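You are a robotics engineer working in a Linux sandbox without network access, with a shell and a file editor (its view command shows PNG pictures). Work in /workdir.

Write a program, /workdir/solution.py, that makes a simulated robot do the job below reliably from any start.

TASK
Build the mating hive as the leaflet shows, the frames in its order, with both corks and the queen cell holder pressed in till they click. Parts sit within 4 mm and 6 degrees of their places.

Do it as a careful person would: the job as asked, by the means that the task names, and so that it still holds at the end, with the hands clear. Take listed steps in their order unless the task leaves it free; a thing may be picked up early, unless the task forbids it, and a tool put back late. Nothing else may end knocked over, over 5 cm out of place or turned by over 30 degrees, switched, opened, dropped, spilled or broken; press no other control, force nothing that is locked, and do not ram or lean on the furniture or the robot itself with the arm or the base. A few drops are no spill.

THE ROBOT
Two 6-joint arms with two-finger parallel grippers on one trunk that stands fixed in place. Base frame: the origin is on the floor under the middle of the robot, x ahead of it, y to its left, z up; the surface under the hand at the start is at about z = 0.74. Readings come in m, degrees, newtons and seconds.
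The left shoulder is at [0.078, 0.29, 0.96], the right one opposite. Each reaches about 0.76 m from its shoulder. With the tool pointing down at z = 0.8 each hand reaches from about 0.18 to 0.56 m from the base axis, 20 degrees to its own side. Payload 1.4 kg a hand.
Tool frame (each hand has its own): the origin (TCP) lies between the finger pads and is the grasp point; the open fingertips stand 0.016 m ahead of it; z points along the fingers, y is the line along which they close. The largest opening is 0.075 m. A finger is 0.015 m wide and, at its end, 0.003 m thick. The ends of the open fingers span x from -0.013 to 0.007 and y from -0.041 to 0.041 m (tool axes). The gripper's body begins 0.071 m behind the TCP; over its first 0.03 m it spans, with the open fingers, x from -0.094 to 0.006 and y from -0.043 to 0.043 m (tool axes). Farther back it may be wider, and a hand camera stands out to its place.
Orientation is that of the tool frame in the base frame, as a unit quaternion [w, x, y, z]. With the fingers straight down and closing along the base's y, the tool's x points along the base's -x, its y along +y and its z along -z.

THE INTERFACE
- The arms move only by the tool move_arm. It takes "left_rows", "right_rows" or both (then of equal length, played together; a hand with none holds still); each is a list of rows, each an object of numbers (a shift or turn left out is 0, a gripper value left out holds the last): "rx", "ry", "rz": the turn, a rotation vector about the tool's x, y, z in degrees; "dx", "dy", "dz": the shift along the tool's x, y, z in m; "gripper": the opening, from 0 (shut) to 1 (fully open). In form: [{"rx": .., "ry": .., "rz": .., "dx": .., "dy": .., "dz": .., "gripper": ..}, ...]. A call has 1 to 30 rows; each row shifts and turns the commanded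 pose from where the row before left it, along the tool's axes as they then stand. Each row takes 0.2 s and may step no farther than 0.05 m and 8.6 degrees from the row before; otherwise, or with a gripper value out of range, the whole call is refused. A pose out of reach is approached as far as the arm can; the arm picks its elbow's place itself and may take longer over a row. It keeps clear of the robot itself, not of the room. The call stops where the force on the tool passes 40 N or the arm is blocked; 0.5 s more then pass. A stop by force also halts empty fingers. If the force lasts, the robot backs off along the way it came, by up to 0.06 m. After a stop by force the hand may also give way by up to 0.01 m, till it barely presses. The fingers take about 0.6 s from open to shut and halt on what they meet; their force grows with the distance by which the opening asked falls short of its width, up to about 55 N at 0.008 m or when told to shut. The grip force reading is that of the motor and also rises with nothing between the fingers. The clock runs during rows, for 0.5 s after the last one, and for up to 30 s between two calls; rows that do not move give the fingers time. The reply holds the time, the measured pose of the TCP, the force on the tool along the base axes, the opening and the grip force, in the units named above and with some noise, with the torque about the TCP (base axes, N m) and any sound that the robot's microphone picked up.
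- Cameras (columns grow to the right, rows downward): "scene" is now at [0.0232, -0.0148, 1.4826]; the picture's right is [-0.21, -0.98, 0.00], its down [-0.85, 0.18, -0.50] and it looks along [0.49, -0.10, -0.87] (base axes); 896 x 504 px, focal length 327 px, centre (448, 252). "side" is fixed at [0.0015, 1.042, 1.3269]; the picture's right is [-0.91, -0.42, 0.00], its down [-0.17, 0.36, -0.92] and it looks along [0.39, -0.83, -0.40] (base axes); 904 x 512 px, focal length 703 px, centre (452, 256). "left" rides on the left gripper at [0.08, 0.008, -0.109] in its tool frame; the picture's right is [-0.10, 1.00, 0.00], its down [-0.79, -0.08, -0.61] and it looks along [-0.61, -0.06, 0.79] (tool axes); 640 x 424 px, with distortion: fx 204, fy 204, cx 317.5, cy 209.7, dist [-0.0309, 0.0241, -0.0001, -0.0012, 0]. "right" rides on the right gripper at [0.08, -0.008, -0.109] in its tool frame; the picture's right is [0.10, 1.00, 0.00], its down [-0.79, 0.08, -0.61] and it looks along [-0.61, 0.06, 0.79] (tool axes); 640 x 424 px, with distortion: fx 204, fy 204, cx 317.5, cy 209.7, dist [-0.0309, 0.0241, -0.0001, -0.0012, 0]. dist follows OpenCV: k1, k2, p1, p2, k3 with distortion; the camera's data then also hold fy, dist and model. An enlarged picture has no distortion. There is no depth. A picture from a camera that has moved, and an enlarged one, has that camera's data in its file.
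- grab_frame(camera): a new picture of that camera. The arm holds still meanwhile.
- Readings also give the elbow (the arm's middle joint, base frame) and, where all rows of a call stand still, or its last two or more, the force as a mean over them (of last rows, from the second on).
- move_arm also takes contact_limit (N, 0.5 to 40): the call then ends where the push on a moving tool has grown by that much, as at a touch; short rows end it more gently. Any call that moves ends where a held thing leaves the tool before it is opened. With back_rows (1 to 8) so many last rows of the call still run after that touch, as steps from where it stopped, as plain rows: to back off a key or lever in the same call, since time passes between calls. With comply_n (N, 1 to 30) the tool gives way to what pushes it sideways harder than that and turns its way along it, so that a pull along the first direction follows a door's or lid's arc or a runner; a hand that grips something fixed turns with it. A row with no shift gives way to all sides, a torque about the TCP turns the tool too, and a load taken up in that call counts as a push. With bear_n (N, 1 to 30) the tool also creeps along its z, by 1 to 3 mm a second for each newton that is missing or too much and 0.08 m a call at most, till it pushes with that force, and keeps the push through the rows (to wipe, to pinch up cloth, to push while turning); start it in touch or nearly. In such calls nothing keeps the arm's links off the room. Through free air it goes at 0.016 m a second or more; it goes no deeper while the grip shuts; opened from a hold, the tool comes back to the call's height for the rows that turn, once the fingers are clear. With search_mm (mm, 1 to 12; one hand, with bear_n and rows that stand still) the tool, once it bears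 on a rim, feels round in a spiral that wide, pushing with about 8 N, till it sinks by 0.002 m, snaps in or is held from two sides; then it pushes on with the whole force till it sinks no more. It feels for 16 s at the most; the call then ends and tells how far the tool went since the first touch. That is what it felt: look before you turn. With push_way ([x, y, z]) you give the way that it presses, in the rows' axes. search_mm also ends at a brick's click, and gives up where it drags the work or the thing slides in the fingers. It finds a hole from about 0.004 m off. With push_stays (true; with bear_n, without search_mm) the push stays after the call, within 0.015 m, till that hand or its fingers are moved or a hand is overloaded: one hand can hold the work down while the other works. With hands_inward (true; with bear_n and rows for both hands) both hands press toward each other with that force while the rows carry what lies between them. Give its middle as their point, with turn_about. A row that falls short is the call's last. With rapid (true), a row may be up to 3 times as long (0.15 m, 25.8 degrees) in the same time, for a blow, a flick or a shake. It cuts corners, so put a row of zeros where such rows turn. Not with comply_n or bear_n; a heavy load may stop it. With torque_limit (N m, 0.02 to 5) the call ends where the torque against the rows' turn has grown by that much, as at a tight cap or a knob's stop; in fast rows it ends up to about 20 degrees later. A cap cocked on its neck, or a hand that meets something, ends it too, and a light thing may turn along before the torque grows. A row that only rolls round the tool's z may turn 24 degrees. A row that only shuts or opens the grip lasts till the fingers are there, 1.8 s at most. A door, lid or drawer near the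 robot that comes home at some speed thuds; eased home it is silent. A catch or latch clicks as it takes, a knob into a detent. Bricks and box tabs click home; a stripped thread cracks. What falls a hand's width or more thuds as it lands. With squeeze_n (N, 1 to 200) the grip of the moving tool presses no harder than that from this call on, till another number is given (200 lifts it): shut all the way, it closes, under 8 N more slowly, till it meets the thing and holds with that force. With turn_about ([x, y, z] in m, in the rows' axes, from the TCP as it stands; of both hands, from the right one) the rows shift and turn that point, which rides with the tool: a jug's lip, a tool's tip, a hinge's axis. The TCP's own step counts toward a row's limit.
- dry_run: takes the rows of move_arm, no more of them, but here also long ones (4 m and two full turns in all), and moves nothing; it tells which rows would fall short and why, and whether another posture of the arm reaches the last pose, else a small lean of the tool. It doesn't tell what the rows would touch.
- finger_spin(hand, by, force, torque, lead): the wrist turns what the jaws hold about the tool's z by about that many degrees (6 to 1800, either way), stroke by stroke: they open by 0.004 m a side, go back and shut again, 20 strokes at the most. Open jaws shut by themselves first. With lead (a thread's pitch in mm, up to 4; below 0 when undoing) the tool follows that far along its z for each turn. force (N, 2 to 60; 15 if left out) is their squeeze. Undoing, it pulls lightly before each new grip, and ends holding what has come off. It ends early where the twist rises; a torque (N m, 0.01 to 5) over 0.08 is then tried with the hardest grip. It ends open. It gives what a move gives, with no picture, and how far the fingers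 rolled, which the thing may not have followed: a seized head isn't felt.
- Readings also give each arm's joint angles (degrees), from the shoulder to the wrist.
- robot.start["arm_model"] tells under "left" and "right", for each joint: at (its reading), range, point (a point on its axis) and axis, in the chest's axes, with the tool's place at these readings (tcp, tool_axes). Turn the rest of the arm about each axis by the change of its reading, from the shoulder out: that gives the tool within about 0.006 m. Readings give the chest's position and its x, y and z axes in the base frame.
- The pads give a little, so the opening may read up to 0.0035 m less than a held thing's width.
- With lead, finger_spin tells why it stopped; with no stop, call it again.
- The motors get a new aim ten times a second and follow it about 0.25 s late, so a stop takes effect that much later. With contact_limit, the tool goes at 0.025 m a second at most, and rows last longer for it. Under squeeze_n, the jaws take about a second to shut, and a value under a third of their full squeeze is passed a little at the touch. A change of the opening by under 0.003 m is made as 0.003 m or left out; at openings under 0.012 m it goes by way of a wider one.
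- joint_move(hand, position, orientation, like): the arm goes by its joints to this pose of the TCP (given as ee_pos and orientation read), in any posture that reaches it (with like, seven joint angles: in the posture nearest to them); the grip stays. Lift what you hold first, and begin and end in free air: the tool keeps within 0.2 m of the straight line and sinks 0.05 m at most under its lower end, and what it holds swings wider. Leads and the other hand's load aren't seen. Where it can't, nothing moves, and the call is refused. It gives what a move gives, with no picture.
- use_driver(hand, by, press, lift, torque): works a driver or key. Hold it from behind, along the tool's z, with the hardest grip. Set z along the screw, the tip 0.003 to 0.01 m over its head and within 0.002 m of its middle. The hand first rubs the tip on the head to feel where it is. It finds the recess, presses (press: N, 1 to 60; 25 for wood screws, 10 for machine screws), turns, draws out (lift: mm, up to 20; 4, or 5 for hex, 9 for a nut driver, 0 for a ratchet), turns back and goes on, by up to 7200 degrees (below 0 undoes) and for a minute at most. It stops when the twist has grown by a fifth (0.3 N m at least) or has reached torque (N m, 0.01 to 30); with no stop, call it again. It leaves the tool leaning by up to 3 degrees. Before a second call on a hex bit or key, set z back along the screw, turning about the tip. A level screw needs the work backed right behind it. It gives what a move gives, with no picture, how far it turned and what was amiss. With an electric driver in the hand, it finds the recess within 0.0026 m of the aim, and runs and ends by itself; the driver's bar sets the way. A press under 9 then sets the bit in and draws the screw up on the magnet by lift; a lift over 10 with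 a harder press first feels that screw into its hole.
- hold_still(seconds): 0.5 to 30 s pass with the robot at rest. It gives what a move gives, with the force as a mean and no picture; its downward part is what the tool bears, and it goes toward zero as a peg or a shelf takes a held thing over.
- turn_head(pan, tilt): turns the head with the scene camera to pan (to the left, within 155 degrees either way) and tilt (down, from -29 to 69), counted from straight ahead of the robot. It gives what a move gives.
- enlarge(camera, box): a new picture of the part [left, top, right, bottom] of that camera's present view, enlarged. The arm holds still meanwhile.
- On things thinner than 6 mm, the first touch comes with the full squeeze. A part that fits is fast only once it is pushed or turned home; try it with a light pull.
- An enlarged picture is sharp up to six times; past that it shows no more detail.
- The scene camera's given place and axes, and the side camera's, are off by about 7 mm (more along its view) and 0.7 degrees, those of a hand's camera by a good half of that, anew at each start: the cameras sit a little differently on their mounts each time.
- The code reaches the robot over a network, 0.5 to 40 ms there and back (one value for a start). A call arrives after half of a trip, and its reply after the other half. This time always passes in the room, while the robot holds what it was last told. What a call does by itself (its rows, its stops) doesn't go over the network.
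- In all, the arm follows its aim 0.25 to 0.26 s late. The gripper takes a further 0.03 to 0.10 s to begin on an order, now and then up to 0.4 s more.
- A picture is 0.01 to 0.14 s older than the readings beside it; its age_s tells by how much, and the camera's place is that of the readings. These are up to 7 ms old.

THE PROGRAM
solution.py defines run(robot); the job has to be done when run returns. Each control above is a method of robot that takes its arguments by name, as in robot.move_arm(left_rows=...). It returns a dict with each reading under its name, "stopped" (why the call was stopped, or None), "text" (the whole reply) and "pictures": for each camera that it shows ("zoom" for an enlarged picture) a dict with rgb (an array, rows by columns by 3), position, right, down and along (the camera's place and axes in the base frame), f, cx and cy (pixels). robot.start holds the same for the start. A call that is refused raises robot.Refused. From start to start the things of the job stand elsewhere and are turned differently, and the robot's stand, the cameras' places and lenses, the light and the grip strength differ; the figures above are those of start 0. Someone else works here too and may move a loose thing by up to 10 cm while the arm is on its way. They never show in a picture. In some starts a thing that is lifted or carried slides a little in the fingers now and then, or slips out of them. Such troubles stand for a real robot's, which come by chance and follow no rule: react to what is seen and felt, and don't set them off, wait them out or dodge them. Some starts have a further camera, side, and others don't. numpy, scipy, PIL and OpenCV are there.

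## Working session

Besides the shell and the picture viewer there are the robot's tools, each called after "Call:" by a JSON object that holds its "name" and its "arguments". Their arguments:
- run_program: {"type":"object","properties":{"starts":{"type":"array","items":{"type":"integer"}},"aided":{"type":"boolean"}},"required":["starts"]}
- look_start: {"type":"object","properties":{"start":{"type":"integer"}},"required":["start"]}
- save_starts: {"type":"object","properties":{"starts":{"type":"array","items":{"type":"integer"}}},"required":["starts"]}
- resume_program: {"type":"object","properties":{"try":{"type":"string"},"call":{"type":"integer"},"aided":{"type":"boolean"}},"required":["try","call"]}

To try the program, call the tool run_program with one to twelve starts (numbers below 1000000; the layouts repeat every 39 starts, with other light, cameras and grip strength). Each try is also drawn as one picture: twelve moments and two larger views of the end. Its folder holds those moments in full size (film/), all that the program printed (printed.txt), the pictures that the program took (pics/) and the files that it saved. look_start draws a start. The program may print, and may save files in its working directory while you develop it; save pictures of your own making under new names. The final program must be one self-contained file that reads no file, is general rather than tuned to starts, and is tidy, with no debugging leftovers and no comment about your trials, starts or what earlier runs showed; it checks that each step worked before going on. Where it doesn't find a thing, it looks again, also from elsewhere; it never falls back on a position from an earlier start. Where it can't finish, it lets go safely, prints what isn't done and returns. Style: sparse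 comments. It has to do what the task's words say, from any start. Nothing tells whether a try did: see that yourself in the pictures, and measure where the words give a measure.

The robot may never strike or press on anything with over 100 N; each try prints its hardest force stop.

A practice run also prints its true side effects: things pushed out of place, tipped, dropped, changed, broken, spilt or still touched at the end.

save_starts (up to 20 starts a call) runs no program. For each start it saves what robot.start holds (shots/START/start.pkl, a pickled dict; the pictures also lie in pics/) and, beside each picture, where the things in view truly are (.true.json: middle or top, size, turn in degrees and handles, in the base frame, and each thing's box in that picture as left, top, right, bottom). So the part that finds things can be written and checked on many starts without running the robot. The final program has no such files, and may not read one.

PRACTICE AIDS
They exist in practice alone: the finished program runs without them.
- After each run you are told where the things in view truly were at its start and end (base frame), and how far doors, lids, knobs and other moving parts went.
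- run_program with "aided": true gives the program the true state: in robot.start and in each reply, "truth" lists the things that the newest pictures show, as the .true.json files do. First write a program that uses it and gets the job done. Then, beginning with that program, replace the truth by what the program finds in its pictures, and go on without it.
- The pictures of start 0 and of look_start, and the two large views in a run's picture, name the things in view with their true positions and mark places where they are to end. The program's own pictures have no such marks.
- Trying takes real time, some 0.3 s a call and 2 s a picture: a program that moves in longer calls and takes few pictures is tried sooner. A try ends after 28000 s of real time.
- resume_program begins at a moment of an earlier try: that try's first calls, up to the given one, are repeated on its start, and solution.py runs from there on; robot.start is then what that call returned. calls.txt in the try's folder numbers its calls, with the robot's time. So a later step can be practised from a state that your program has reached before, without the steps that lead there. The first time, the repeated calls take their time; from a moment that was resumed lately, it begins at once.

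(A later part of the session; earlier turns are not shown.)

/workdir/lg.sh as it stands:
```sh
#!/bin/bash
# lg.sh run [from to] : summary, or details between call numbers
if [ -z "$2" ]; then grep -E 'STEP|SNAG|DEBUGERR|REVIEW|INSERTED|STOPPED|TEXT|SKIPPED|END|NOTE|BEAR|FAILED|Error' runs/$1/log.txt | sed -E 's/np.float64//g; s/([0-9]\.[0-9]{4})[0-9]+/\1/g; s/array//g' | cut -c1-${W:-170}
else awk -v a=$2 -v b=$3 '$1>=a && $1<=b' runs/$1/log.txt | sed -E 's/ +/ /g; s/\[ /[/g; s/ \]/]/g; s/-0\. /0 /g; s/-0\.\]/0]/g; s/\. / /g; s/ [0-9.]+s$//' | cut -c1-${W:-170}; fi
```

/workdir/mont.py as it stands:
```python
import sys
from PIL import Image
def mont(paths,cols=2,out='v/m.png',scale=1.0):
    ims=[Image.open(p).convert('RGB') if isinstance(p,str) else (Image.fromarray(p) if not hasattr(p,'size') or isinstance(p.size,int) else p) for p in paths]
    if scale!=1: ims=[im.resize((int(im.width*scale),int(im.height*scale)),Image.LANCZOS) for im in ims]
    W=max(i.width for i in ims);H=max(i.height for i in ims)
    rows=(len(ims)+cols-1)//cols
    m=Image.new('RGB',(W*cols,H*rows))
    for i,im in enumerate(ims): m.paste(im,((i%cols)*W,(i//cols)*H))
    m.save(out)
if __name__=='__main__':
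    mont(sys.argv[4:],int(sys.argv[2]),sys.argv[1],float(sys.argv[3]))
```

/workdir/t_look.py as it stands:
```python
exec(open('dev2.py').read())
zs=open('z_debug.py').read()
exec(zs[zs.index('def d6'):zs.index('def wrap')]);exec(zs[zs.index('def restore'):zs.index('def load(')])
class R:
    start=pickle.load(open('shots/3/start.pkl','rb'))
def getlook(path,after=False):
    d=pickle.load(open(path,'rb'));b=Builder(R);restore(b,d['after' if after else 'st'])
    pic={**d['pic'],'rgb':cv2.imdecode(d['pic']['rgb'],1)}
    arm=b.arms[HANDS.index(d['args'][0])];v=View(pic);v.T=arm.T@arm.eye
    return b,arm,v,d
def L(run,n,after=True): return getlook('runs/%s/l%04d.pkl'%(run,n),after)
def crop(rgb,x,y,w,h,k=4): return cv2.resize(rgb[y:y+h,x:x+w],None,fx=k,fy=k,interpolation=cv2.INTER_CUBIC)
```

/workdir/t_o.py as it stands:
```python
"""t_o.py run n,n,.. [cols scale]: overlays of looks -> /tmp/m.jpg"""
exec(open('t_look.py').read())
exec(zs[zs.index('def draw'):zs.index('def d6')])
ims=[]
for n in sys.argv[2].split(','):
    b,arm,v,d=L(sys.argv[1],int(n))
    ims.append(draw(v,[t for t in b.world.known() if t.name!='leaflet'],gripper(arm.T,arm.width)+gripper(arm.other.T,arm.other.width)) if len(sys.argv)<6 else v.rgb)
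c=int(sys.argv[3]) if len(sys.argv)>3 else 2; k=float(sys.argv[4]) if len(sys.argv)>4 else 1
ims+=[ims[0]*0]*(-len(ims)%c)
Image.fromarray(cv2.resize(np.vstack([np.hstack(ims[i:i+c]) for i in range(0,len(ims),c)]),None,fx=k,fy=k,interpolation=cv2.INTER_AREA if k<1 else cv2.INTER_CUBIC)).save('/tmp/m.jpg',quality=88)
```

```bash
cd /workdir; W=160 ./lg.sh 025_start67 | grep -v INSERTED | awk '!/NOTE search \[\] missing/' | head -100
```

```text
  13 NOTE search [('tray', ([ 287. , -250.8,  756.4]), ([-0.,  0.,  1.]), np.True_), ('vent slide', ([ 225.5, -382.7,  745.2]), ([0. , 0.9, 0.4]), np.True_), ('
  33 NOTE prepare
  33 NOTE scan 
  38 NOTE search [('cork', ([ 194.6, -125.4,  751. ]), ([-0., -0.,  1.]), np.True_)] missing ['holder']
  48 NOTE search [('holder', ([ 566.6, -129.8,  750.6]), ([ 1.,  0., -0.]), np.True_)] missing []
  48 NOTE set_aside vent slide  [ 225.1 -383.7  745.3]
  52 NOTE fetch vent slide  [ 224.6 -383.4  745. ]
  65 NOTE scan  ['vent slide']
  67 NOTE search [('vent slide', ([ 272.2, -407.3,  746.5]), ([-0.1,  0.9,  0.3]), np.True_)] missing []
  67 NOTE set_aside entrance slide  [ 318.7 -202.2  751.7]
  67 NOTE shove entrance slide   [ 318.7 -202.2  751.7]
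  67 NOTE slide None inf None False
  67 NOTE shove hive    [ 452.3 -252.7  804. ]
  67 NOTE slide drag 6.6079 right [-38.8  -1.    0.    0.    0.    0. ]
  90 NOTE search [('entrance slide', ([ 335.1, -204.6,  749.6]), ([ 0., -1., -0.]), np.True_)] missing []
  90 REVIEW missing [] [('hive', ([ 429.9, -255.9,  804. ])), ('leaflet', ([ 720.4, -203.3,  875.5])), ('feeder', ([ 350.8, -176.5,  779.8])), ('entrance slide'
  90 NOTE shove hive    [ 429.9 -255.9  804. ]
  90 NOTE slide drag 9.4000 left [-22.3   2.    0.    0.   -0.    4.3]
 118 NOTE search [('feeder', ([ 328.6, -172.6,  782.9]), ([-0.1,  0. ,  1. ]), np.True_)] missing ['entrance slide']
 118 REVIEW missing ['entrance slide'] [('hive', ([ 414.4, -249.8,  804. ])), ('feeder', ([ 328.6, -172.6,  782.9]))]
 118 NOTE shove hive    [ 414.4 -249.8  804. ]
 118 NOTE slide None inf None False
 118 STEP 0 side wall real 630s clock 340
 149 STEP 1 side wall real 751s clock 430
 182 STEP 2 vent wall real 855s clock 495
 208 STEP 3 entrance wall real 932s clock 546
 218 NOTE set_down right 
 253 STEP 4 vent slide real 1080s clock 641
 267 NOTE hand_over right 
 299 STEP 5 entrance slide real 1226s clock 741
 299 NOTE scan  ['entrance slide']
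 344 SNAG the entrance slide is not to be seen ['_run_module_as_main', '_run_code', '<module>', 'run', 'step']
 355 REVIEW missing ['entrance slide'] [('leaflet', ([ 719.3, -204.1,  875.5]))]
 355 NOTE scan  ['entrance slide']
 389 NOTE search [('entrance slide', ([ 224.7, -874.2,  753.4]), ([0.6, 0.7, 0.3]), np.True_)] missing []
 389 NOTE set_aside entrance slide  [ 224.7 -874.2  753.4]
 393 SNAG the entrance slide is not where it was ['advance', 'free', 'set_aside', 'sight', 'see_part']
 404 REVIEW missing ['entrance slide'] []
 404 NOTE scan  ['entrance slide']
 441 SNAG the entrance slide is not to be seen ['_run_module_as_main', '_run_code', '<module>', 'run', 'step']
 451 REVIEW missing ['entrance slide'] []
 451 NOTE scan  ['entrance slide']
 496 SNAG the entrance slide is not to be seen ['_run_module_as_main', '_run_code', '<module>', 'run', 'step']
 507 REVIEW missing ['entrance slide'] []
 507 NOTE scan  ['entrance slide']
 555 SNAG the entrance slide is not to be seen ['_run_module_as_main', '_run_code', '<module>', 'run', 'step']
 566 NOTE search [('entrance slide', ([ 289.6, -183.6,  766.2]), ([0.1, 1. , 0.1]), np.False_)] missing []
 566 REVIEW missing [] [('entrance slide', ([ 289.6, -183.6,  766.2]))]
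 566 NOTE scan  ['entrance slide']
 612 SNAG the entrance slide is not to be seen ['_run_module_as_main', '_run_code', '<module>', 'run', 'step']
 623 NOTE search [('entrance slide', ([ 298. , -200.7,  756.5]), ([0. , 0.9, 0.4]), np.False_)] missing []
 623 REVIEW missing [] [('entrance slide', ([ 298. , -200.7,  756.5]))]
 623 NOTE scan  ['entrance slide']
 628 NOTE search [('entrance slide', ([ 294.5, -204.5,  763.3]), ([-0.2,  1. , -0.1]), np.True_)] missing []
 628 NOTE set_aside feeder  [ 330.1 -175.7  781.5]
 628 NOTE set_aside entrance slide  [ 294.5 -204.5  763.3]
 628 NOTE shove entrance slide   [ 294.5 -204.5  763.3]
 628 NOTE slide None inf None False
 628 NOTE shove tray    [ 286.9 -251.1  756.3]
 628 NOTE slide drag 5.9303 right [-36.7  21.7   0.    0.    0.    0. ]
 651 NOTE search [('cork', ([ 214.1, -247.8,  750.2]), ([0., 0., 1.]), np.True_), ('entrance slide', ([ 257.4, -188.9,  749.5]), ([-0.1,  1. ,  0.3]), np.False_
 651 REVIEW missing [] [('cork', ([ 214.1, -247.8,  750.2])), ('entrance slide', ([ 257.4, -188.9,  749.5]))]
 651 NOTE scan  ['entrance slide']
 655 NOTE search [('entrance slide', ([ 260.8, -188.3,  750.3]), ([0. , 0.9, 0.5]), np.True_)] missing []
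 655 NOTE set_aside entrance slide  [ 260.8 -188.3  750.3]
 662 NOTE fetch entrance slide  [ 259.7 -188.   750.8]
 666 SNAG the entrance slide is not where it was ['free', 'set_aside', 'fetch', 'close_on', 'see_part']
 677 REVIEW missing [] []
 677 NOTE scan  ['entrance slide']
 680 NOTE search [('entrance slide', ([ 262.9, -190.1,  760.4]), ([-0.1, -1. , -0.1]), np.False_)] missing []
 683 SNAG the entrance slide is not where it was ['run', 'step', 'advance', 'sight', 'see_part']
 683 SNAG the entrance slide is not where it was ['_run_module_as_main', '_run_code', '<module>', 'run']
 683 SKIPPED entrance slide the entrance slide is not where it was
 683 STEP 6 feeder real 3973s clock 2552
 683 NOTE shove feeder   [ 330.1 -176.4  781.2]
 683 NOTE slide None inf None False
 683 NOTE shove hive    [ 414.2 -248.3  804.3]
 683 NOTE slide drag 10.3818 right [ 43.1 -46.    0.    0.    0.   -1.8]
 709 NOTE search [('entrance slide', ([ 257.5, -188.1,  751. ]), ([-0.1,  1. ,  0.3]), np.True_)] missing []
 709 REVIEW missing [] [('hive', ([ 451.1, -292.7,  804.3])), ('side wall', ([ 393.9, -279.9,  810.3])), ('side wall', ([ 507.8, -277.5,  810.3])), ('entrance w
 734 STEP 7 honey frame real 4226s clock 2705
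 759 STEP 8 dark frame real 4296s clock 2754
 784 STEP 9 dark frame real 4373s clock 2806
 811 STEP 10 dark frame real 4441s clock 2859
 824 NOTE set_down left 
 860 STEP 11 honey frame real 4578s clock 2979
 885 STEP 12 wax frame real 4656s clock 3036
 898 NOTE set_down left 
 936 STEP 13 dummy real 4839s clock 3169
 969 STEP 14 crown board real 4975s clock 3247
 994 STEP 15 cork real 5085s clock 3310
1015 NOTE press cork  [ 450.2 -194.9  870.4]
1023 BEAR {'bear_n': 30, 'push_way': [-0.0007, 0.0064, 0.9999]} ["right joints allow a turn about the tool's z of: [10.0, -230.0]", 'heard: snap']
1025 STEP 16 cork real 5203s clock 3385
1025 NOTE set_aside cork  [ 193.6 -125.5  750.9]
1025 FAILED           ~~~~~~~~~~~~~~^^^^^^^^^^^^
    if time.time() - T00 > CAP: raise TimeoutError
TimeoutError
1025 END real 5224s [('roof', ([ 577.1, -595.3,  775.8])), ('hive', ([ 451.2, -292.6,  804.7]))]
```

```bash
cd /workdir; ls runs/025_start60/*.jpg | head -5; W=170 ./lg.sh 025_start60 128 156; W=170 ./lg.sh 025_start65 33 46; python3 mont.py /tmp/a.jpg 1 0.75 runs/025_start60/r0154.jpg; python3 t_o.py 025_start65 35,38,40 3 0.9 > /dev/null 2>&1; ls runs/025_start65/l00[34]*
```

```text
runs/025_start60/r0154.jpg
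runs/025_start60/r0200.jpg
runs/025_start60/r0258.jpg
runs/025_start60/r0320.jpg
runs/025_start60/r0368.jpg
 128 look r f490 arm[0.6 -0.9 -0.3 0.2 -0.2 -0.1] m0.76 | vent wall 0.77/120 [-0.3 0 1 0.1 0.2 0.2]
 128 INSERTED 
 128 STEP 3 entrance wall real 598s clock 320
 128 PLAN entrance wall right set down 6.3 [0 0 78.] y z [0 0 -1.] S [326.6 -236.9 740.]
 129 grip r [24.] ->23.6
 130 go r [36 47 61 73 90 -56.] qerr [-0.2 -0.2 -0.1 -0.4 -0.2 0] sag [-0.2 0.1 -0.4 0.6 -0.1 -0.2]
 131 look r f514 arm[0.1 -0.8 0.8 -0.1 -0.1 -0.3] m0.63 | entrance wall 0.63/308 [-1 -0.3 0.1 0 -0.5 -0.1]
 132 go r [36 47 65 69 90 -56.] qerr [-0.1 0.7 -0.8 0.7 -0.4 -0.3] sag [-0.1 -0.6 0.4 -0.1 0.3 0.]
 133 look r f517 arm[-0.8 1 -0.5 0 0 0.2] m0.62 | entrance wall 0.65/304 [0.1 -0.2 0 0 0 0.]
 134 glide r err [-0.9 0.7 3 0.2 0.1 -0.1] F [-0.5 -0.3 0.3]
 135 look r f514 arm[-0.3 0.7 0.1 0.2 0 0.1] m0.58 | entrance wall 0.64/284 [0 0.2 0 0 0 0.] BAD honey frame 0.15/59
 136 glide r err [-1.2 0.5 1.9 0.1 -0.1 0.2] F [-0.2 1.4 1.6]
 137 look r f514 arm[0.2 -0.6 0.1 -0.1 0 -0.1] m0.56 | entrance wall 0.63/283 [0 0 0 0 0 0.] BAD honey frame 0.11/60
 138 grip r [12 7 0 0.] ->9.2
 139 glide r err [0.3 0.5 -2.3 -0.1 -0.1 0.2] F [0.1 -0.4 -2.9]
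 140 look r f514 arm[0.3 0 -0.7 0 0 0] m0.62 | held 0.65/290 [-0.3 -0.1 1.2 -0.1 0 -0.1]
 140 NOTE set_down right 
 142 STOPPED stopped in row 22 (right hand): the held thing left the tool; the commanded pose is now the measured one
 142 TEXT heard: thud
 142 SNAG stopped in row 22 (right hand): the held thing left the tool; the commanded pose is now the measured one ['set_down', 'reach', 'go', 'follow', 'play']
 142 RECOVER
 143 grip r [24.] ->24.0
 144 glide r err [-1 -0.8 -0.7 0 0 0.] F [0.4 -0.3 -1.9]
 145 take_aim r moved [-0.3 -0.6 0.6 -0.3 -0.2 0.2] sag [-0.1 -0.6 0.4 -0.1 0.3 0.] -> [-0.1 -0.4 0.4 -0.1 0 0.1]
 147 go r [-110 0 65 85 90 0.] qerr [-0.2 -0.1 0.1 -0.1 0.2 0.4] sag [0 -0.3 0.3 -0.1 -0.2 -0.3]
 154 NOTE search [('crown board', array([305.7, -674 , 754.3]), array([-0., -0., 1.]), np.True_)] missing ['entrance wall']
 154 REVIEW missing ['entrance wall'] [('crown board', array([305.7, -674 , 754.3]))]
 154 NOTE scan ['entrance wall']
 33 look r f243 arm[-0.5 -0.8 -1.2 0.3 0.2 0.] m0.83
 33 platform [1.1 0.5 0 0 0 -0.2] [array([1.8, -4.8, 1.9]), array([5.1, -4 , 2.2])]
 33 NOTE prepare
 33 NOTE scan 
 33 NOTE set_aside entrance slide [198 -113.1 745.1]
 34 grip r [57.7] ->58.0
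 35 go r [34 2 136 41 81 62.] qerr [-0.4 -0.4 -0.3 0.5 0.4 -0.5] sag [0.4 0.3 0 -0.3 -0.3 0.7]
 36 look r f514 arm[1.9 -3.7 -0.6 -0.6 -0.1 0.2] m0.83 | entrance slide 0.85/279 [-0.2 0.1 -1.1 1 -1.4 0.6]
 36 NOTE fetch entrance slide [198.1 -113 743.8]
 37 go r [35 8 142 26 81 63.] qerr [0.2 0.3 0.2 -0.4 -0.2 0.7] sag [0.2 0 -0.1 0.1 -0.1 0]
 38 look r f513 arm[-0.3 0 0 -0.1 0.4 0.2] m0.83 | entrance slide 0.88/154 [0 0.2 0.4 -0.1 1 -0.1]
 39 glide r err [1.4 1.6 0 0.2 -0.2 0.3] F [0.5 -0.1 1.9]
 40 look r f513 arm[0.2 -1.2 0.9 0.1 0.1 -0.2] m0.68 | entrance slide 0.11/18 [-0.2 0.1 -0.1 0 0 0]
 41 grip r [49.7 38 33 0 0.] ->20.5
 42 STOPPED stopped in row 4 (right hand): the held thing left the tool; the commanded pose is now the measured one
 42 SNAG stopped in row 4 (right hand): the held thing left the tool; the commanded pose is now the measured one ['free', 'set_aside', 'fetch', 'glide', 'play']
 42 RECOVER
 43 TEXT heard: thud, thud
 43 grip r [57.7] ->58.2
 44 glide r err [-0.7 1.7 0.7 0 0 -0.2] F [0.1 0.6 -1.]
 45 take_aim r moved [0.3 0.7 0.3 0 0 0.2] sag [0.2 0 -0.1 0.1 -0.1 0] -> [0.1 -0.1 0.1 0 -0.1 0.1]
runs/025_start65/l0031.pkl
runs/025_start65/l0033.pkl
runs/025_start65/l0036.pkl
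runs/025_start65/l0038.pkl
runs/025_start65/l0040.pkl
```

View /tmp/a.jpg

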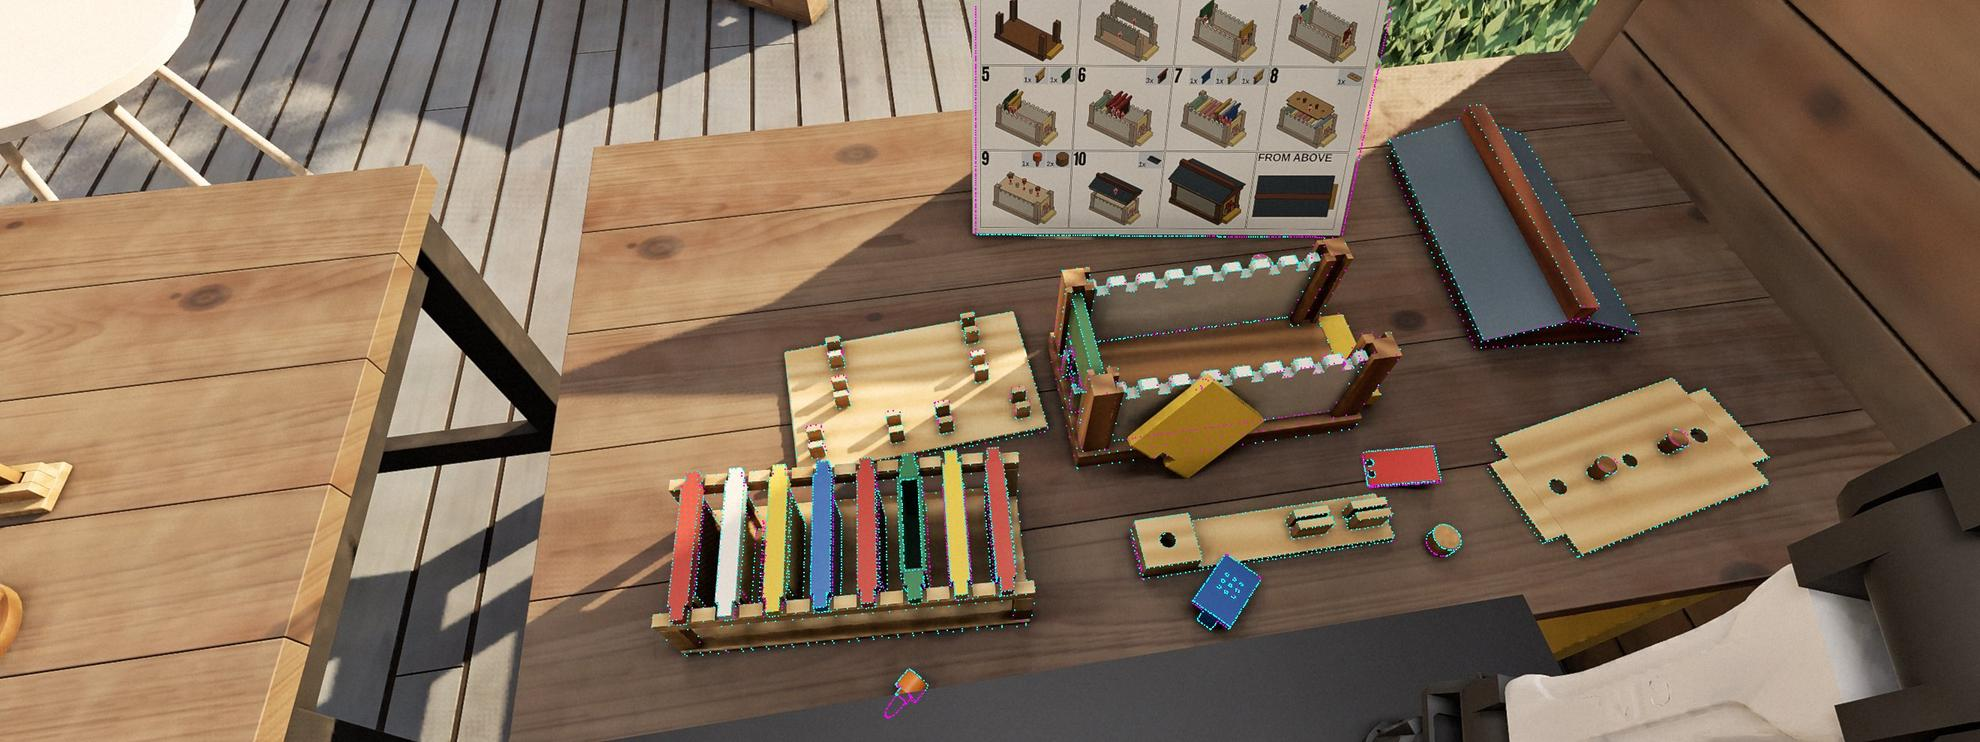

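```bash
cd /workdir; cat src/e_find.py src/f_world.py
```

```text
# ---------------------------------------------------------------- finding things

REGION = np.array([[0.1, -0.95], [0.95, 0.5]])


def in_region(p):
    return np.all((p[..., :2] > REGION[0]) & (p[..., :2] < REGION[1]), -1)


class Colours:
    """How much more each pixel of a shrunken view looks like each paint than like the table."""

    def __init__(self, view, known):
        self.view = view
        self.step = max(1, int(view.f / 400), int(view.f * 0.0015 / (view.T[2, 3] - TABLE_Z)))
        w, h = view.size // self.step
        self.tone = tone(cv2.resize(view.rgb[:h * self.step, :w * self.step], (w, h), interpolation=cv2.INTER_AREA))
        self.uv = (np.stack(np.meshgrid(np.arange(w), np.arange(h)), -1) + 0.5) * self.step - 0.5
        self.ground = view.on_level(self.uv, TABLE_Z)
        self.open = (view.rays(self.uv) @ view.T[2, :3] < -0.1) & (view.rgb[::self.step, ::self.step].max(2)[:h, :w] > 0)
        self.open[[0, -1]] = self.open[:, [0, -1]] = False
        self.cover(known)
        near = self.open & in_region(self.ground) & (np.linalg.norm(self.tone[..., 1:] - (0.19, 0.21), axis=2) < 0.12)
        self.tone -= np.median(self.tone[near], 0) if near.sum() > 50 else np.array([3.57, 0.19, 0.21], np.float32)
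        self.maps = {}

    def cover(self, things):
        mask = np.ones(self.open.shape, np.uint8)
        for thing in things:
            local = carry(inv(self.view.T) @ thing.T, thing.shape.corners)
            px = (self.view.pixels(local) + 0.5) / self.step - 0.5
            for a, b in zip(thing.shape.first, thing.shape.first[1:]):
                if local[a:b, 2].max() > 0.01:
                    cv2.fillConvexPoly(mask, cv2.convexHull(np.round(px[a:b].clip(-2e4, 2e4)).astype(np.int32)), 0)
        self.open &= mask > 0

    def like(self, paint, sun=0):
        if (paint, sun) not in self.maps:
            if PAINTS[paint] == 'any':
                like = np.max([self.like(PAINTS.index(p), sun) for p in ('red', 'yellow', 'green', 'blue')], 0)
            else:
                top, flank = (TONES[paint] + sun * X).astype(np.float32)
                scale = 1 / np.array([0.22] + [0.05 + 0.14 * np.linalg.norm(top[1:] + flank[1:]) / 2] * 2, np.float32)
                d, way = (self.tone - top) * scale, (flank - top) * scale
                s = np.clip(d @ way / (way @ way + 1e-6), -0.4, 1.2)
                like = 1 / (1 + np.sum((d - s[..., None] * way) ** 2, 2) / 2) ** 2
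            if PAINTS[paint] == 'paper':
                like = cv2.morphologyEx(like, cv2.MORPH_CLOSE, np.ones((int(0.055 * self.view.f / self.step),) * 2))
            self.maps[paint, sun] = like
        return self.maps[paint, sun]

    def odds(self, paint, sun=0):
        like = self.like(paint, sun)
        return np.where(self.open, 1.5 * like / (like + self.like(0, sun) + 0.15) - 0.5, 0)

    def index(self, pts):
        h, w = self.open.shape
        px = ((self.view.project(pts) + 0.5) / self.step).astype(np.int32)
        return px[..., 1].clip(0, h - 1) * w + px[..., 0].clip(0, w - 1)


def turned_about_z(pts, angle):
    c, s = np.cos(angle)[..., None], np.sin(angle)[..., None]
    return np.stack([c * pts[..., 0] - s * pts[..., 1], s * pts[..., 0] + c * pts[..., 1], pts[..., 2] + 0 * c], -1)


def templates(view, group, rng, turns, count=110):
    """For each turn of a group to the line of sight: points on what is seen of it, their paints, and points just outside."""
    corners = np.vstack([carry(t.T, t.shape.corners) for t in group])
    middle = view.on_level(view.c, TABLE_Z) if view.T[2, 2] < -0.5 else np.r_[view.T[:2, 3] + 0.2 * view.T[:2, 2], TABLE_Z]
    sight = np.arctan2(*(middle - view.T[:3, 3])[1::-1])
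    points, paints, areas = [], [], []
    for k in range(turns):
        T = pose(middle, rot(Z * (sight + 2 * np.pi * k / turns)))
        px = view.project(carry(T, corners))
        pace = np.sqrt(np.prod(np.ptp(px, axis=0)) / 700)
        grid = np.stack(np.meshgrid(*[np.arange(a - 2 * pace, b + 2 * pace, pace) for a, b in zip(px.min(0), px.max(0))]), -1)
        uv = grid.reshape(-1, 2) + rng.uniform(-0.3, 0.3, (grid.size // 2, 2)) * pace
        depth, who, paint, _ = view.cast(uv, [Thing('', t.shape, T @ t.T) for t in group])
        seen = (who >= 0).reshape(grid.shape[:2])
        rim = np.flatnonzero(ndimage.binary_dilation(seen, iterations=2) & ~seen)
        on = np.flatnonzero(seen)
        weight = np.bincount(paint[on])[paint[on]] ** -0.5
        on, rim = rng.choice(on, count, p=weight / weight.sum()), rng.choice(rim, count // 2)
        points.append(carry(inv(T), np.vstack([carry(view.T, view.rays(uv[on]) * depth[on, None]), view.on_level(uv[rim], TABLE_Z)])))
        paints.append(paint[on])
        areas.append(seen.sum() * pace ** 2)
    return np.array(points), np.array(paints), np.array(areas) / max(areas)


def propose(colours, group, rng, allowed, most, sun, turns=16):
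    """The places on the table (score, pose) where a group of things, given about the origin, fits the colours best."""
    view = colours.view
    points, paints, areas = templates(view, group, rng, turns)
    used, paints = np.unique(paints, return_inverse=True)
    paints = paints.reshape(turns, -1)
    odds = np.array([colours.odds(p, sun).ravel() for p in used], np.float32)
    main = np.bincount(paints.ravel()).argmax()
    count, size = paints.shape[1], np.ptp(points[..., :2])

    def judge(x):
        k = np.round((x[:, 2] - np.arctan2(x[:, 1] - view.T[1, 3], x[:, 0] - view.T[0, 3])) * turns / (2 * np.pi)).astype(int) % turns
        i = colours.index(turned_about_z(points[k], x[:, 2]) + np.c_[x[:, :2], np.full(len(x), TABLE_Z)][:, None])
        score = odds[paints[k], i[:, :count]].mean(1) - 0.6 * odds[main, i[:, count:]].clip(0).mean(1)
        return np.where(in_region(x) & allowed(x), score * areas[k] ** 0.3, -1)

    def seeds(paint, n):
        weight = odds[paint].clip(0).astype(float) ** 2 * in_region(colours.ground).ravel()
        weight = weight / (cv2.blur(weight.reshape(colours.open.shape), (31, 31)).ravel().clip(0) + 0.1) + 1e-12
        uv = colours.uv.reshape(-1, 2)[rng.choice(len(weight), n, p=weight / weight.sum())]
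        k, j = np.array(np.nonzero(paints == paint))[:, rng.integers(np.sum(paints == paint), size=n)]
        p = view.on_level(uv, TABLE_Z + points[k, j, 2:])
        yaw = np.arctan2(p[:, 1] - view.T[1, 3], p[:, 0] - view.T[0, 3]) + (k + rng.uniform(-0.5, 0.5, n)) * 2 * np.pi / turns
        return np.c_[p[:, :2] - turned_about_z(points[k, j][:, None], yaw)[:, 0, :2], yaw]

    x = np.vstack([seeds(paint, int(12000 * n / paints.size)) for paint, n in enumerate(np.bincount(paints.ravel())) if n > 0.15 * paints.size])
    x = x[np.argsort(~allowed(x), kind='stable')[:max(500, np.sum(allowed(x)))]]
    for keep, spread in ((60, 0.1), (40, 0.06), (24, 0.035), (16, 0.02), (12, 0.012), (most, 0)):
        score, best = judge(x), []
        free = score.copy()
        for _ in range(keep):
            best.append(free.argmax())
            d = x - x[best[-1]]
            free -= (np.hypot(d[:, 0], d[:, 1]) < 0.3 * size) * np.where(np.cos(d[:, 2]) > 0.8, 9, 0.1)
        x = x[best]
        if spread:
            x = np.vstack([x, np.repeat(x, 40, 0) + rng.standard_normal((40 * keep, 3)) * spread * (size, size, 3)])
    return [(s, pose((a, b, TABLE_Z), rot(Z * c))) for s, (a, b, c) in zip(score[best], x)]


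def find_leaflet(colours):
    """The leaflet's pose on the table: the one with paper just within the sheet's border and none just beyond it."""
    rng = np.random.default_rng(0)
    across, up = rng.uniform((-235, -25), (235, 326), (3000, 2)).T
    beyond = np.maximum(np.abs(across) - 210, np.abs(up - 150.5) - 150.5)
    sheet = np.c_[across, 0.482 * up, 4 + 0.877 * up][beyond > -25] * MM
    weight = (-np.sign(beyond) / (1 + up / 100))[beyond > -25]
    odds = colours.odds(PAINTS.index('paper')).ravel()
    x = rng.uniform((0.5, -0.6, -2.1), (0.95, 0.3, -1), (4000, 3))
    for spread in (0.03, 0.02, 0.01, 0.005, 0.003, 0):
        score = odds[colours.index(turned_about_z(sheet, x[:, 2]) + np.c_[x[:, :2], np.full(len(x), TABLE_Z)][:, None])] @ weight
        x = np.repeat(x[np.argsort(-score)[:20]], 50, 0) + rng.standard_normal((1000, 3)) * spread * (1, 1, 4)
    return pose((*x[0, :2], TABLE_Z), rot(Z * x[0, 2]))


def lying(shape, up):
    """A shape's pose on the ground at the origin with one of its own directions upward."""
    up = unit(up)
    R = tool_pose((0, 0, 0), up, Y if abs(up[1]) < 0.9 else Z).T
    middle = carry(R, shape.centre)
    return pose((-middle[0], -middle[1], -carry(R, shape.corners)[:, 2].min()), R)


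def sight_axes(view, p):
    return tool_pose(p, p - view.T[:3, 3], view.T[:3, 1])


def anywhere(x):
    return x[:, 0] < 0.78


def around(p, radius):
    return lambda x: np.linalg.norm(x[:, :2] - p[:2], axis=1) < radius


def find(colours, groups, hiders, allowed=anywhere, lean=1.2, good=0.85):
    """Where one of some groups is in the view, fitted to its edges: (merit, things)."""
    best = (0.0, None)
    for most, sun in ((4, 0), (5, 0.5), (7, 0), (10, 0)):
        rng = np.random.default_rng(most)
        guesses = sorted(((s, k, T) for k, g in enumerate(groups) for s, T in propose(colours, g, rng, allowed, most, sun)), key=lambda g: -g[0])
        for score, k, T in guesses[:1 + (most - 1) * min(len(groups), 3)]:
            if score < max(0.05, 0.5 * guesses[0][0]):
                break
            things = [Thing(t.name, t.shape, T @ t.T) for t in groups[k]]
            centre, slack = things[0].centre, max(3.0, 70 * things[0].shape.radius)
            ways = np.hstack([leeway((slack, slack, max(4 + lean / 3, 0.9 * slack)), 0, sight_axes(colours.view, centre)), leeway(0, (lean, lean, 4))])
            merit = merit_of(fit([colours.view], things, hiders, [Unknown(things, centre, ways)], 150))
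            if slack > 5 and 0.2 < merit < 0.8:
                merit = merit_of(fit([colours.view], things, hiders, [Unknown(things, things[0].centre, 0.7 * ways)], 150))

            # A patch of sun on the table has the colour of cork.
            merit += 0.5 * score - 0.13 * (things[0].name == 'cork')
            if merit > best[0]:
                best = merit, things
        if best[0] > good:
            break
    return best


# ---------------------------------------------------------------- the job and the things on the table

FRAME_ORDER = ['feeder', 'honey frame', 'dark frame', 'dark frame', 'dark frame', 'honey frame', 'wax frame', 'dummy']
BAR_PAINT = {'feeder': 'green', 'honey frame': 'yellow', 'dark frame': 'red', 'wax frame': 'white', 'dummy': 'blue'}
ENTRANCE, VENT, CROWN = at(125, 0, 24) @ turn(Z, 90), at(-125, 0, 24) @ turn(Z, -90), at(0, 0, 116)

# The leaflet's steps: each part and its place in the hive, whose x points to the landing board.
STEPS = ([('side wall', at(0, 57, 24)), ('side wall', at(0, -57, 24)), ('vent wall', VENT), ('entrance wall', ENTRANCE),
          ('vent slide', VENT @ at(0, -7.2, 0)), ('entrance slide', ENTRANCE @ at(0, -7.2, 0))]
         + [(name, at(28 * k - 98, 0, 36) @ turn(Z, 90)) for k, name in enumerate(FRAME_ORDER)]
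         + [('crown board', CROWN), ('cork', CROWN @ at(-84, 0, 0.2)), ('cork', CROWN @ at(84, 0, 0.2)),
            ('holder', CROWN @ at(0, 0, 6)), ('roof', at(0, 0, 118))])

# How far above its place a part is clear of what guides it (mm), and the turns that leave it the same.
DEPTH = {'side wall': 104, 'vent wall': 104, 'entrance wall': 104, 'vent slide': 36, 'entrance slide': 36, 'crown board': 12,
         'cork': 6, 'holder': 23, 'roof': 25, **dict.fromkeys(BAR_PAINT, 80), 'feeder': 92}
GATE = {'holder': 6, 'roof': 10, **dict.fromkeys(BAR_PAINT, 12)}
BOARDS = ('side wall', 'vent wall', 'entrance wall', *BAR_PAINT)
SMALL, LONG = ('entrance slide', 'vent slide', 'cork', 'holder'), ('side wall', 'crown board', 'roof')
PRESSED, ROUND = ('cork', 'holder'), ('cork', 'holder', 'crown board')
PARENT = {'vent slide': 'vent wall', 'entrance slide': 'entrance wall', 'cork': 'crown board', 'holder': 'crown board'}
TURNS = {'side wall': 2, 'crown board': 2, 'roof': 2, 'cork': 12, 'holder': 12, **dict.fromkeys(BAR_PAINT, 2)}


def alike(name, T):
    n = TURNS.get(name, 1)
    return [T @ turn(Z, 360 * k / n) for k in range(n)]


def landings(name, T):
    """The poses in which a part may be let go at its place. The roof may be set on one eave first, where the arm is too short."""
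    tilts = [at(0, 68 * s, 10) @ turn(X, -s * a) @ at(0, -68 * s, -10) for a in (3, 6, 9) for s in BOTH if name == 'roof']
    return [S @ tilt for S in alike(name, T) for tilt in [np.eye(4)] + tilts]


def way_in(name):
    return [Z * (DEPTH[name] + 8) * s * MM for s in ((0.5, 1) if DEPTH[name] > 30 else (1,))]


def way_out(thing):
    lift = 84 if thing.base and thing.base.name == 'rack' else 30
    return way_in(thing.name) if thing.base and thing.base.name == 'hive' else [Z * lift * MM]


def astray(part, T):
    """How far a part is from a place (mm). A frame sits either well or far too high, and a roof that is down can't be far aside."""
    return np.abs(part.off(T) * ((1, 1, 0.6) if part.name in BAR_PAINT else (0.45, 0.45, 0.9) if part.name == 'roof' else 1)).max()


def slack(thing):
    """The ways in which a thing may be off from where it is thought to be."""
    if thing.base is not None:
        play = {'stand': ((2.5, 0.6, 0.1), (1.2, 0.1, 0.4)), 'rack': ((1.5, 2, 0.2), (1.5, 0.1, 1))}
        loose = ((2, 2, 3), (2.5, 1, 0.5)) if thing.name == 'roof' else ((0.6, 0.6, 2), (0.4, 0.4, 0.3))
        return leeway(*play.get(thing.base.name, ((0.6, 0.6, 0.2), (0.4, 0.4, 0.3)) if thing.home else loose), thing.T)
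    if thing.name not in DEPTH:
        return leeway((2.5, 2.5, 0.2), (0.03, 0.03, 0.7))
    level = thing.T[2, 2] > 0.999 and thing.sure
    return leeway((3, 3, 0.3), (0.2, 0.2, 1.5)) if level else leeway((3, 3, 1.5), (4, 4, 4))


RACK_SLOTS = [at(0, 36 * k - 126, 12) for k in range(8)]
STAND_SLOTS = [('side wall', at(0, 50, 8)), ('side wall', at(0, 98, 8)), ('entrance wall', at(62, 0, 8)), ('vent wall', at(-62, 0, 8))]
ANY_FRAME = frame_shape('any', [block(102, 15, (68, 80), 'any'), block(88, 14, (0, 68), 'comb')])
TOP_BAR = {name: frame_shape(paint, [block(102, 20 if name == 'feeder' else 15, (68, 80), paint)]) for name, paint in BAR_PAINT.items()}
WALL = Shape([block((0, 1000), (-300, 0), (1690, 1700), 'black')])
PLATFORM = Shape([block((-150, 164), 910, (800, 857), 'grey')])

FLAT = [Y, -Y]
SLIDE_RESTS = [(0, 1, .4), (0, 1, -.1), -Y, X, -X, (.8, .6, .2), (-.8, .6, .2)]
RESTS = {'entrance slide': SLIDE_RESTS, 'vent slide': SLIDE_RESTS, 'holder': [X], 'cork': [Z, X]}


def rests(name, fallen=False):
    """The ways in which a thing may lie on the table."""
    ups = RESTS.get(name, [Z])
    if fallen and name in BOARDS:
        ups = [Z] + FLAT
    if fallen and name == 'holder':
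        ups = ups + [-Z]
    return [[Thing(name, SHAPES[name], lying(SHAPES[name], up))] for up in ups]


def propped(name):
    """The ways in which a board may lean on something."""
    return [[Thing(name, SHAPES[name], lying(SHAPES[name], (0, s, slope)))] for s in BOTH for slope in (0.4, 1, 2.5)]


def filled(name, content):
    return [[Thing(name, SHAPES[name], np.eye(4))] + [Thing(n, SHAPES.get(n, ANY_FRAME), T) for n, T in content]]


def slide(view, part, hiders, ways):
    """A long part looks much the same all along. This moves it along its length if it clearly fits better there."""
    first = part.T
    results = [(0, first)]
    for shift in range(-105, 106, 15) if part.name in LONG else ():
        part.T = first @ at(shift)
        shares = fit([view], [part], hiders, [Unknown([part], part.centre, np.hstack([ways, leeway((5, 0, 0), 0, first)]))], 200, tries=2)
        results.append((merit_of(shares) + 0.04, first) if gap(first, part.T)[0] < 0.01 else (merit_of(shares), part.T))
    merit, T = max(results, key=lambda r: r[0])
    part.T = T if merit > 0.55 else first


def upright(T, z=None):
    return pose((T[0, 3], T[1, 3], T[2, 3] if z is None else z), turn(Z, yaw_of(T)))


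def grounded(view, T):
    """The pose moved along the line of sight till it stands on the table."""
    eye = view.T[:3, 3]
    return pose(eye + (T[:3, 3] - eye) * (TABLE_Z - eye[2]) / (T[2, 3] - eye[2]), upright(T))


class World:
    """What is known of the things on the table."""

    def __init__(self):
        self.things, self.site, self.due, self.platform = [], None, STEPS[0], Thing('platform', PLATFORM, np.eye(4))
        self.level, self.table = np.eye(4), np.zeros((0, 2))

    def __getitem__(self, name):
        return next((t for t in self.things if t.name == name), None)

    def known(self, but=()):
        return [t for t in self.things if t.T is not None and t not in but]

    def place(self, local):
        """Where a place in the hive will be once the hive stands at its site."""
        return (self['hive'].T if self.site is None else self.site) @ local

    def room(self, but=(), step=None):
        """The room as it is, or as it will be when the step with that part's name begins."""
        things = self.known(but)
        if step is not None:
            done = list(itertools.takewhile(lambda s: s[0] != step, STEPS))
            done.append(('hive', np.eye(4)))
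            things = [t for t in things if t.name not in dict(done)] + [Thing(n, SHAPES[n], self.place(T)) for n, T in done]
        edge = min([-0.7] + [t.corners[:, 1].min() for t in self.known()]) - 0.02

        # Where a part hangs down, the table has ended.
        brinks = [max(low, key=lambda p: p[0]) for t in self.known() if t.sure and len(low := t.corners[t.corners[:, 2] < TABLE_Z - 0.009])]
        return Room(things + [Thing('wall', WALL, pose(Y * edge))], self.platform.T, brinks)

    def top(self):
        """The sides of the part of the table that has been seen, bare or with things on it."""
        self.table = np.vstack([self.table] + [t.corners[:, :2] for t in self.known() if t.centre[2] < 0.82 and t.sure])
        hull = ConvexHull(self.table)
        self.table = self.table[hull.vertices]
        return hull.equations

    def on_top(self):
        """A test of whether places are on the table, or as good as."""
        top = self.top()
        return lambda x: anywhere(x) & np.all(x[:, :2] @ top[:, :2].T + top[:, 2] < 0.06, 1)

    def family(self, thing):
        base = thing.base or thing
        return [base] + [t for t in self.known() if t.base is base]

    def add(self, things):
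        for t in things[1:]:
            t.base = things[0]
        things[0].stood = things[0].T
        self.things += things

    def survey(self, view):
        """Finds the big things in a picture of the whole table and levels the camera by them."""
        colours, self.things = Colours(view, [self.platform]), self.known([self['leaflet']])
        for groups, least in ((rests('roof'), 0.6), (rests('crown board'), 0.6), (rests('hive'), 0.6), (filled('stand', STAND_SLOTS), 0.65),
                              (filled('rack', [('', T) for T in RACK_SLOTS]), 0.5)):
            if self[groups[0][0].name] is None:
                merit, things = find(colours, groups, self.known() + [self.platform], good=least + 0.4)
                if merit > least:
                    self.add(self.read_rack(colours, things[0]) if things[0].name == 'rack' else things)
            colours.cover(self.known())
        bases = [t for t in self.known() if t.base is None]
        for base in bases:
            self.move(base, grounded(view, base.T))
        for wide, slack in ((True, 3), (False, 3), (False, 2)):
            unknowns = [Unknown([view], view.T[:3, 3], leeway((0, 0, 7), (0.5, 0.5, 0)))]
            unknowns += [Unknown(self.family(b), b.centre, leeway((slack, slack, 0), (0, 0, 0.5))) for b in bases]
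            fit([view], self.known(), [self.platform], unknowns, 120, wide)
        for base in bases:
            base.stood = base.T
        self.level = inv(view.told) @ view.T
        self.add([Thing('leaflet', SHAPES['leaflet'], find_leaflet(colours))])
        colours.cover([self['leaflet']])
        fit([view], [self.platform], self.known(), [Unknown([self.platform], PLATFORM.high * (1, 0, 1), leeway((6.5, 0, 0), (0, 0, 0.7)))])
        if abs(self.platform.T[0, 3]) > 0.014:
            self.platform.T = np.eye(4)
        grid = np.stack(np.meshgrid(np.arange(0.16, 0.8, 0.005), np.arange(-0.76, 0.5, 0.005), [TABLE_Z]), -1)[:, :, 0]
        wood = ndimage.median_filter((colours.like(0) * colours.open).ravel()[colours.index(grid)], 5) > 0.25
        ours = np.all(grid[..., :2] @ self.top()[:, :2].T + self.top()[:, 2] < 0, -1)
        table = ndimage.binary_propagation(ours, mask=ours | ndimage.binary_opening(wood | ours, np.ones((7, 7))))
        self.table = np.vstack([self.table, grid[ndimage.binary_erosion(table, np.ones((3, 3)), 4), :2]])

    def review(self, view):
        """Checks the known things against a new picture of the whole table, and finds again what has moved."""
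        def fits(kin, ways):
            first, before, hiders = kin[0], [t.T for t in kin], self.known(kin) + [self.platform]
            if not first.sure:
                slide(view, first, hiders, ways)
            shares = fit([view], kin, hiders, [Unknown(kin, first.centre, ways)], 200, tries=2)
            good = merit_of(shares) > 0.55 or sum(n for _, n in shares.values()) < 20 and first.sure
            first.sure |= merit_of(shares) > 0.65 and first.name not in SMALL
            if not good or gap(before[0], first.T)[0] < 3 * MM:
                for t, T in zip(kin, before):
                    t.T = T
            return good

        leaflet = self['leaflet']
        things = self.known([leaflet])
        fit([view], things, [self.platform], [Unknown([view], view.T[:3, 3], leeway(2, 0.15))], 120)
        T = find_leaflet(Colours(view, things + [self.platform]))
        leaflet.T = T if gap(T, leaflet.T)[0] < 0.13 else leaflet.T
        for base in [t for t in things if t.base is None]:
            if not fits(self.family(base), leeway((4, 4, 0), (0, 0, 2))):
                if base.name in DEPTH:
                    self.things.remove(base)
                else:
                    self.trace(view, base, [self.platform])
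        for part in [t for t in self.known() if t.base is not None and not t.sure]:
            part.sure = fits([part], leeway((2, 1, 1), (1, 1, 1), part.T))
            if not part.sure:
                self.things.remove(part)
        for part in self.seats():
            if fits([part], leeway((3, 3, 4), 2, part.T) if part.name == 'roof' else leeway((1, 1, 2), 1, part.T)):
                part.sure = True
                self.things.append(part)
        self.search(view, fallen=True)

    def seats(self):
        """The missing parts at the free places off the table where they may be."""
        slots = [('hive', *self.due)] + [('stand', *slot) for slot in STAND_SLOTS] + [('rack', name, T) for name in BAR_PAINT for T in RACK_SLOTS]
        for base, name, local in slots:
            if self[base] and name in self.missing():
                part = Thing(name, SHAPES[name], self[base].T @ local)
                part.base, part.sure = self[base], False
                if not any({name, t.name} <= set(BOARDS) and np.all(np.abs((inv(part.T) @ t.T)[:3, 3]) < (0.11, 0.008, 0.03)) for t in self.known()):
                    yield part

    def trace(self, view, base, hiders):
        """Looks for a thing, with all that it holds, near where it was."""
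        kin = self.family(base)
        origin, hiders = inv(upright(base.T, TABLE_Z)), self.known(kin) + hiders
        merit, found = find(Colours(view, hiders), [[Thing(t.name, t.shape, origin @ t.T) for t in kin]], hiders, around(base.centre, 0.15))
        if merit > 0.6:
            self.move(base, grounded(view, found[0].T))
            base.stood = base.T if gap(base.T, base.stood)[0] > 0.052 else base.stood
        return merit > 0.6

    def move(self, base, T):
        M = T @ np.linalg.inv(base.T)
        for t in self.family(base):
            t.T = M @ t.T

    @staticmethod
    def read_rack(colours, rack):
        """Tells the frames in the rack by the paint of their top bars, and which slots are empty."""
        like = np.zeros((len(RACK_SLOTS), len(FRAME_ORDER)))
        for k, slot in enumerate(RACK_SLOTS):
            bar = colours.index(carry(rack.T @ slot, [(x * MM, 0, 0.08) for x in range(-48, 49, 2)]))
            like[k] = [np.percentile(colours.like(PAINTS.index(BAR_PAINT[name])).ravel()[bar], 70) for name in FRAME_ORDER]
        things = [rack]
        for k, n in zip(*linear_sum_assignment(-np.log(like + 0.003))):
            frame = Thing(FRAME_ORDER[n], SHAPES[FRAME_ORDER[n]], rack.T @ RACK_SLOTS[k])
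            bar = Thing('bar', TOP_BAR[frame.name], frame.T)
            if merit_of(fit([colours.view], [bar], [rack], [Unknown([bar], bar.centre, leeway((1.5, 1.5, 0), (0, 0, 1)))], 200)) > 0.25:
                things.append(frame)
        return things

    def missing(self):
        names = [name for name, _ in STEPS] + ['tray']
        for t in self.known():
            if t.name in names:
                names.remove(t.name)
        return names

    def spot(self, colours, name, hiders, fallen):
        """The best fit of a loose part: (merit, things). From close by, little is seen of a big part, and a fit tells less."""
        on_top, big = self.on_top(), name not in SMALL
        lean = 10 if 'slide' in name else 0.5 if name == 'tray' else 4 if name in PRESSED or fallen else 0.5
        allowed = on_top if name in PRESSED else (lambda x: on_top(x) & (x[:, 0] > 0.17)) if big and fallen else anywhere
        merit, things = find(colours, rests(name, fallen), hiders, allowed, lean)
        if fallen and name in BOARDS and merit < 0.85:
            rival, leaning = find(colours, propped(name), hiders, allowed, 10)
            merit, things = (rival - 0.12, leaning) if rival - 0.12 > merit else (merit, things)
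        return merit - 0.2 * (big and colours.view.close), things

    def search(self, view, hiders=(), fallen=False, least=0.5):
        """Looks in a picture for the loose parts that aren't known yet, and takes the plainest first."""
        hiders = [self.platform] + list(hiders)
        colours = Colours(view, self.known() + hiders)
        found = {}
        while self.missing():
            for name in set(self.missing()) - set(found):
                found[name] = self.spot(colours, name, self.known() + hiders, fallen)
            merit, things = found.pop(max(self.missing(), key=lambda n: found[n][0]))
            if merit < least:
                break
            thing = things[0]
            slide(view, thing, self.known() + hiders, leeway(3, 1))
            thing.sure, thing.T = merit > 0.72, Room(self.known()).settled(thing, view.T[:3, 3])
            if fallen and thing.name not in SMALL and thing.corners[:, 2].min() < TABLE_Z - 0.008:
                found[thing.name] = 0, None
                continue
            self.add(things)
            colours.cover(things)
            found = {n: f for n, f in found.items() if f[1] is None
                     or np.linalg.norm(f[1][0].centre - thing.centre) > thing.shape.radius + f[1][0].shape.radius}

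    def nooks(self, eye):
        """Spots on the table where a part may lie, those that can't be seen from eye first."""
        spots = np.array(list(itertools.product(np.arange(0.15, 0.76, 0.016), np.arange(-0.8, 0.5, 0.016), [TABLE_Z + 0.008])))
        room = self.room([t for t in self.known() if not t.sure])
        spots = spots[self.on_top()(spots) & room.over(spots[:, None], 1)]
        return spots, np.where(room.shows(eye, spots + 0.006 * unit(eye - spots.mean(0)) * (-1, -1, 0)), 0.02, 1)
```

```bash
cd /workdir; python3 t_o.py 025_start65 36,38,40 3 1.0 > /dev/null 2>&1; python3 - <<'E'
import cv2,numpy as np
a=cv2.imread('/workdir/runs/025_start65/s0013.jpg');print(a.shape)
b=cv2.imread('/tmp/m.jpg');print(b.shape)
a=a[a.shape[0]*45//100:, a.shape[1]*35//100:a.shape[1]*90//100]
a=cv2.resize(a,(b.shape[1],a.shape[0]*b.shape[1]//a.shape[1]))
cv2.imwrite('/tmp/a.jpg',np.vstack([a,b]))
ims=[cv2.imread('/workdir/runs/025_start67/%s.jpg'%n) for n in ('s0013','r0090','r0118','r0651')]
ims=[i[i.shape[0]*30//100:, i.shape[1]*42//100:i.shape[1]*80//100] for i in ims]
cv2.imwrite('/tmp/b.jpg',cv2.resize(np.vstack([np.hstack(ims[:2]),np.hstack(ims[2:])]),None,fx=0.9,fy=0.9))
E
```

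```text
(990, 2640, 3)
(422, 1920, 3)
```

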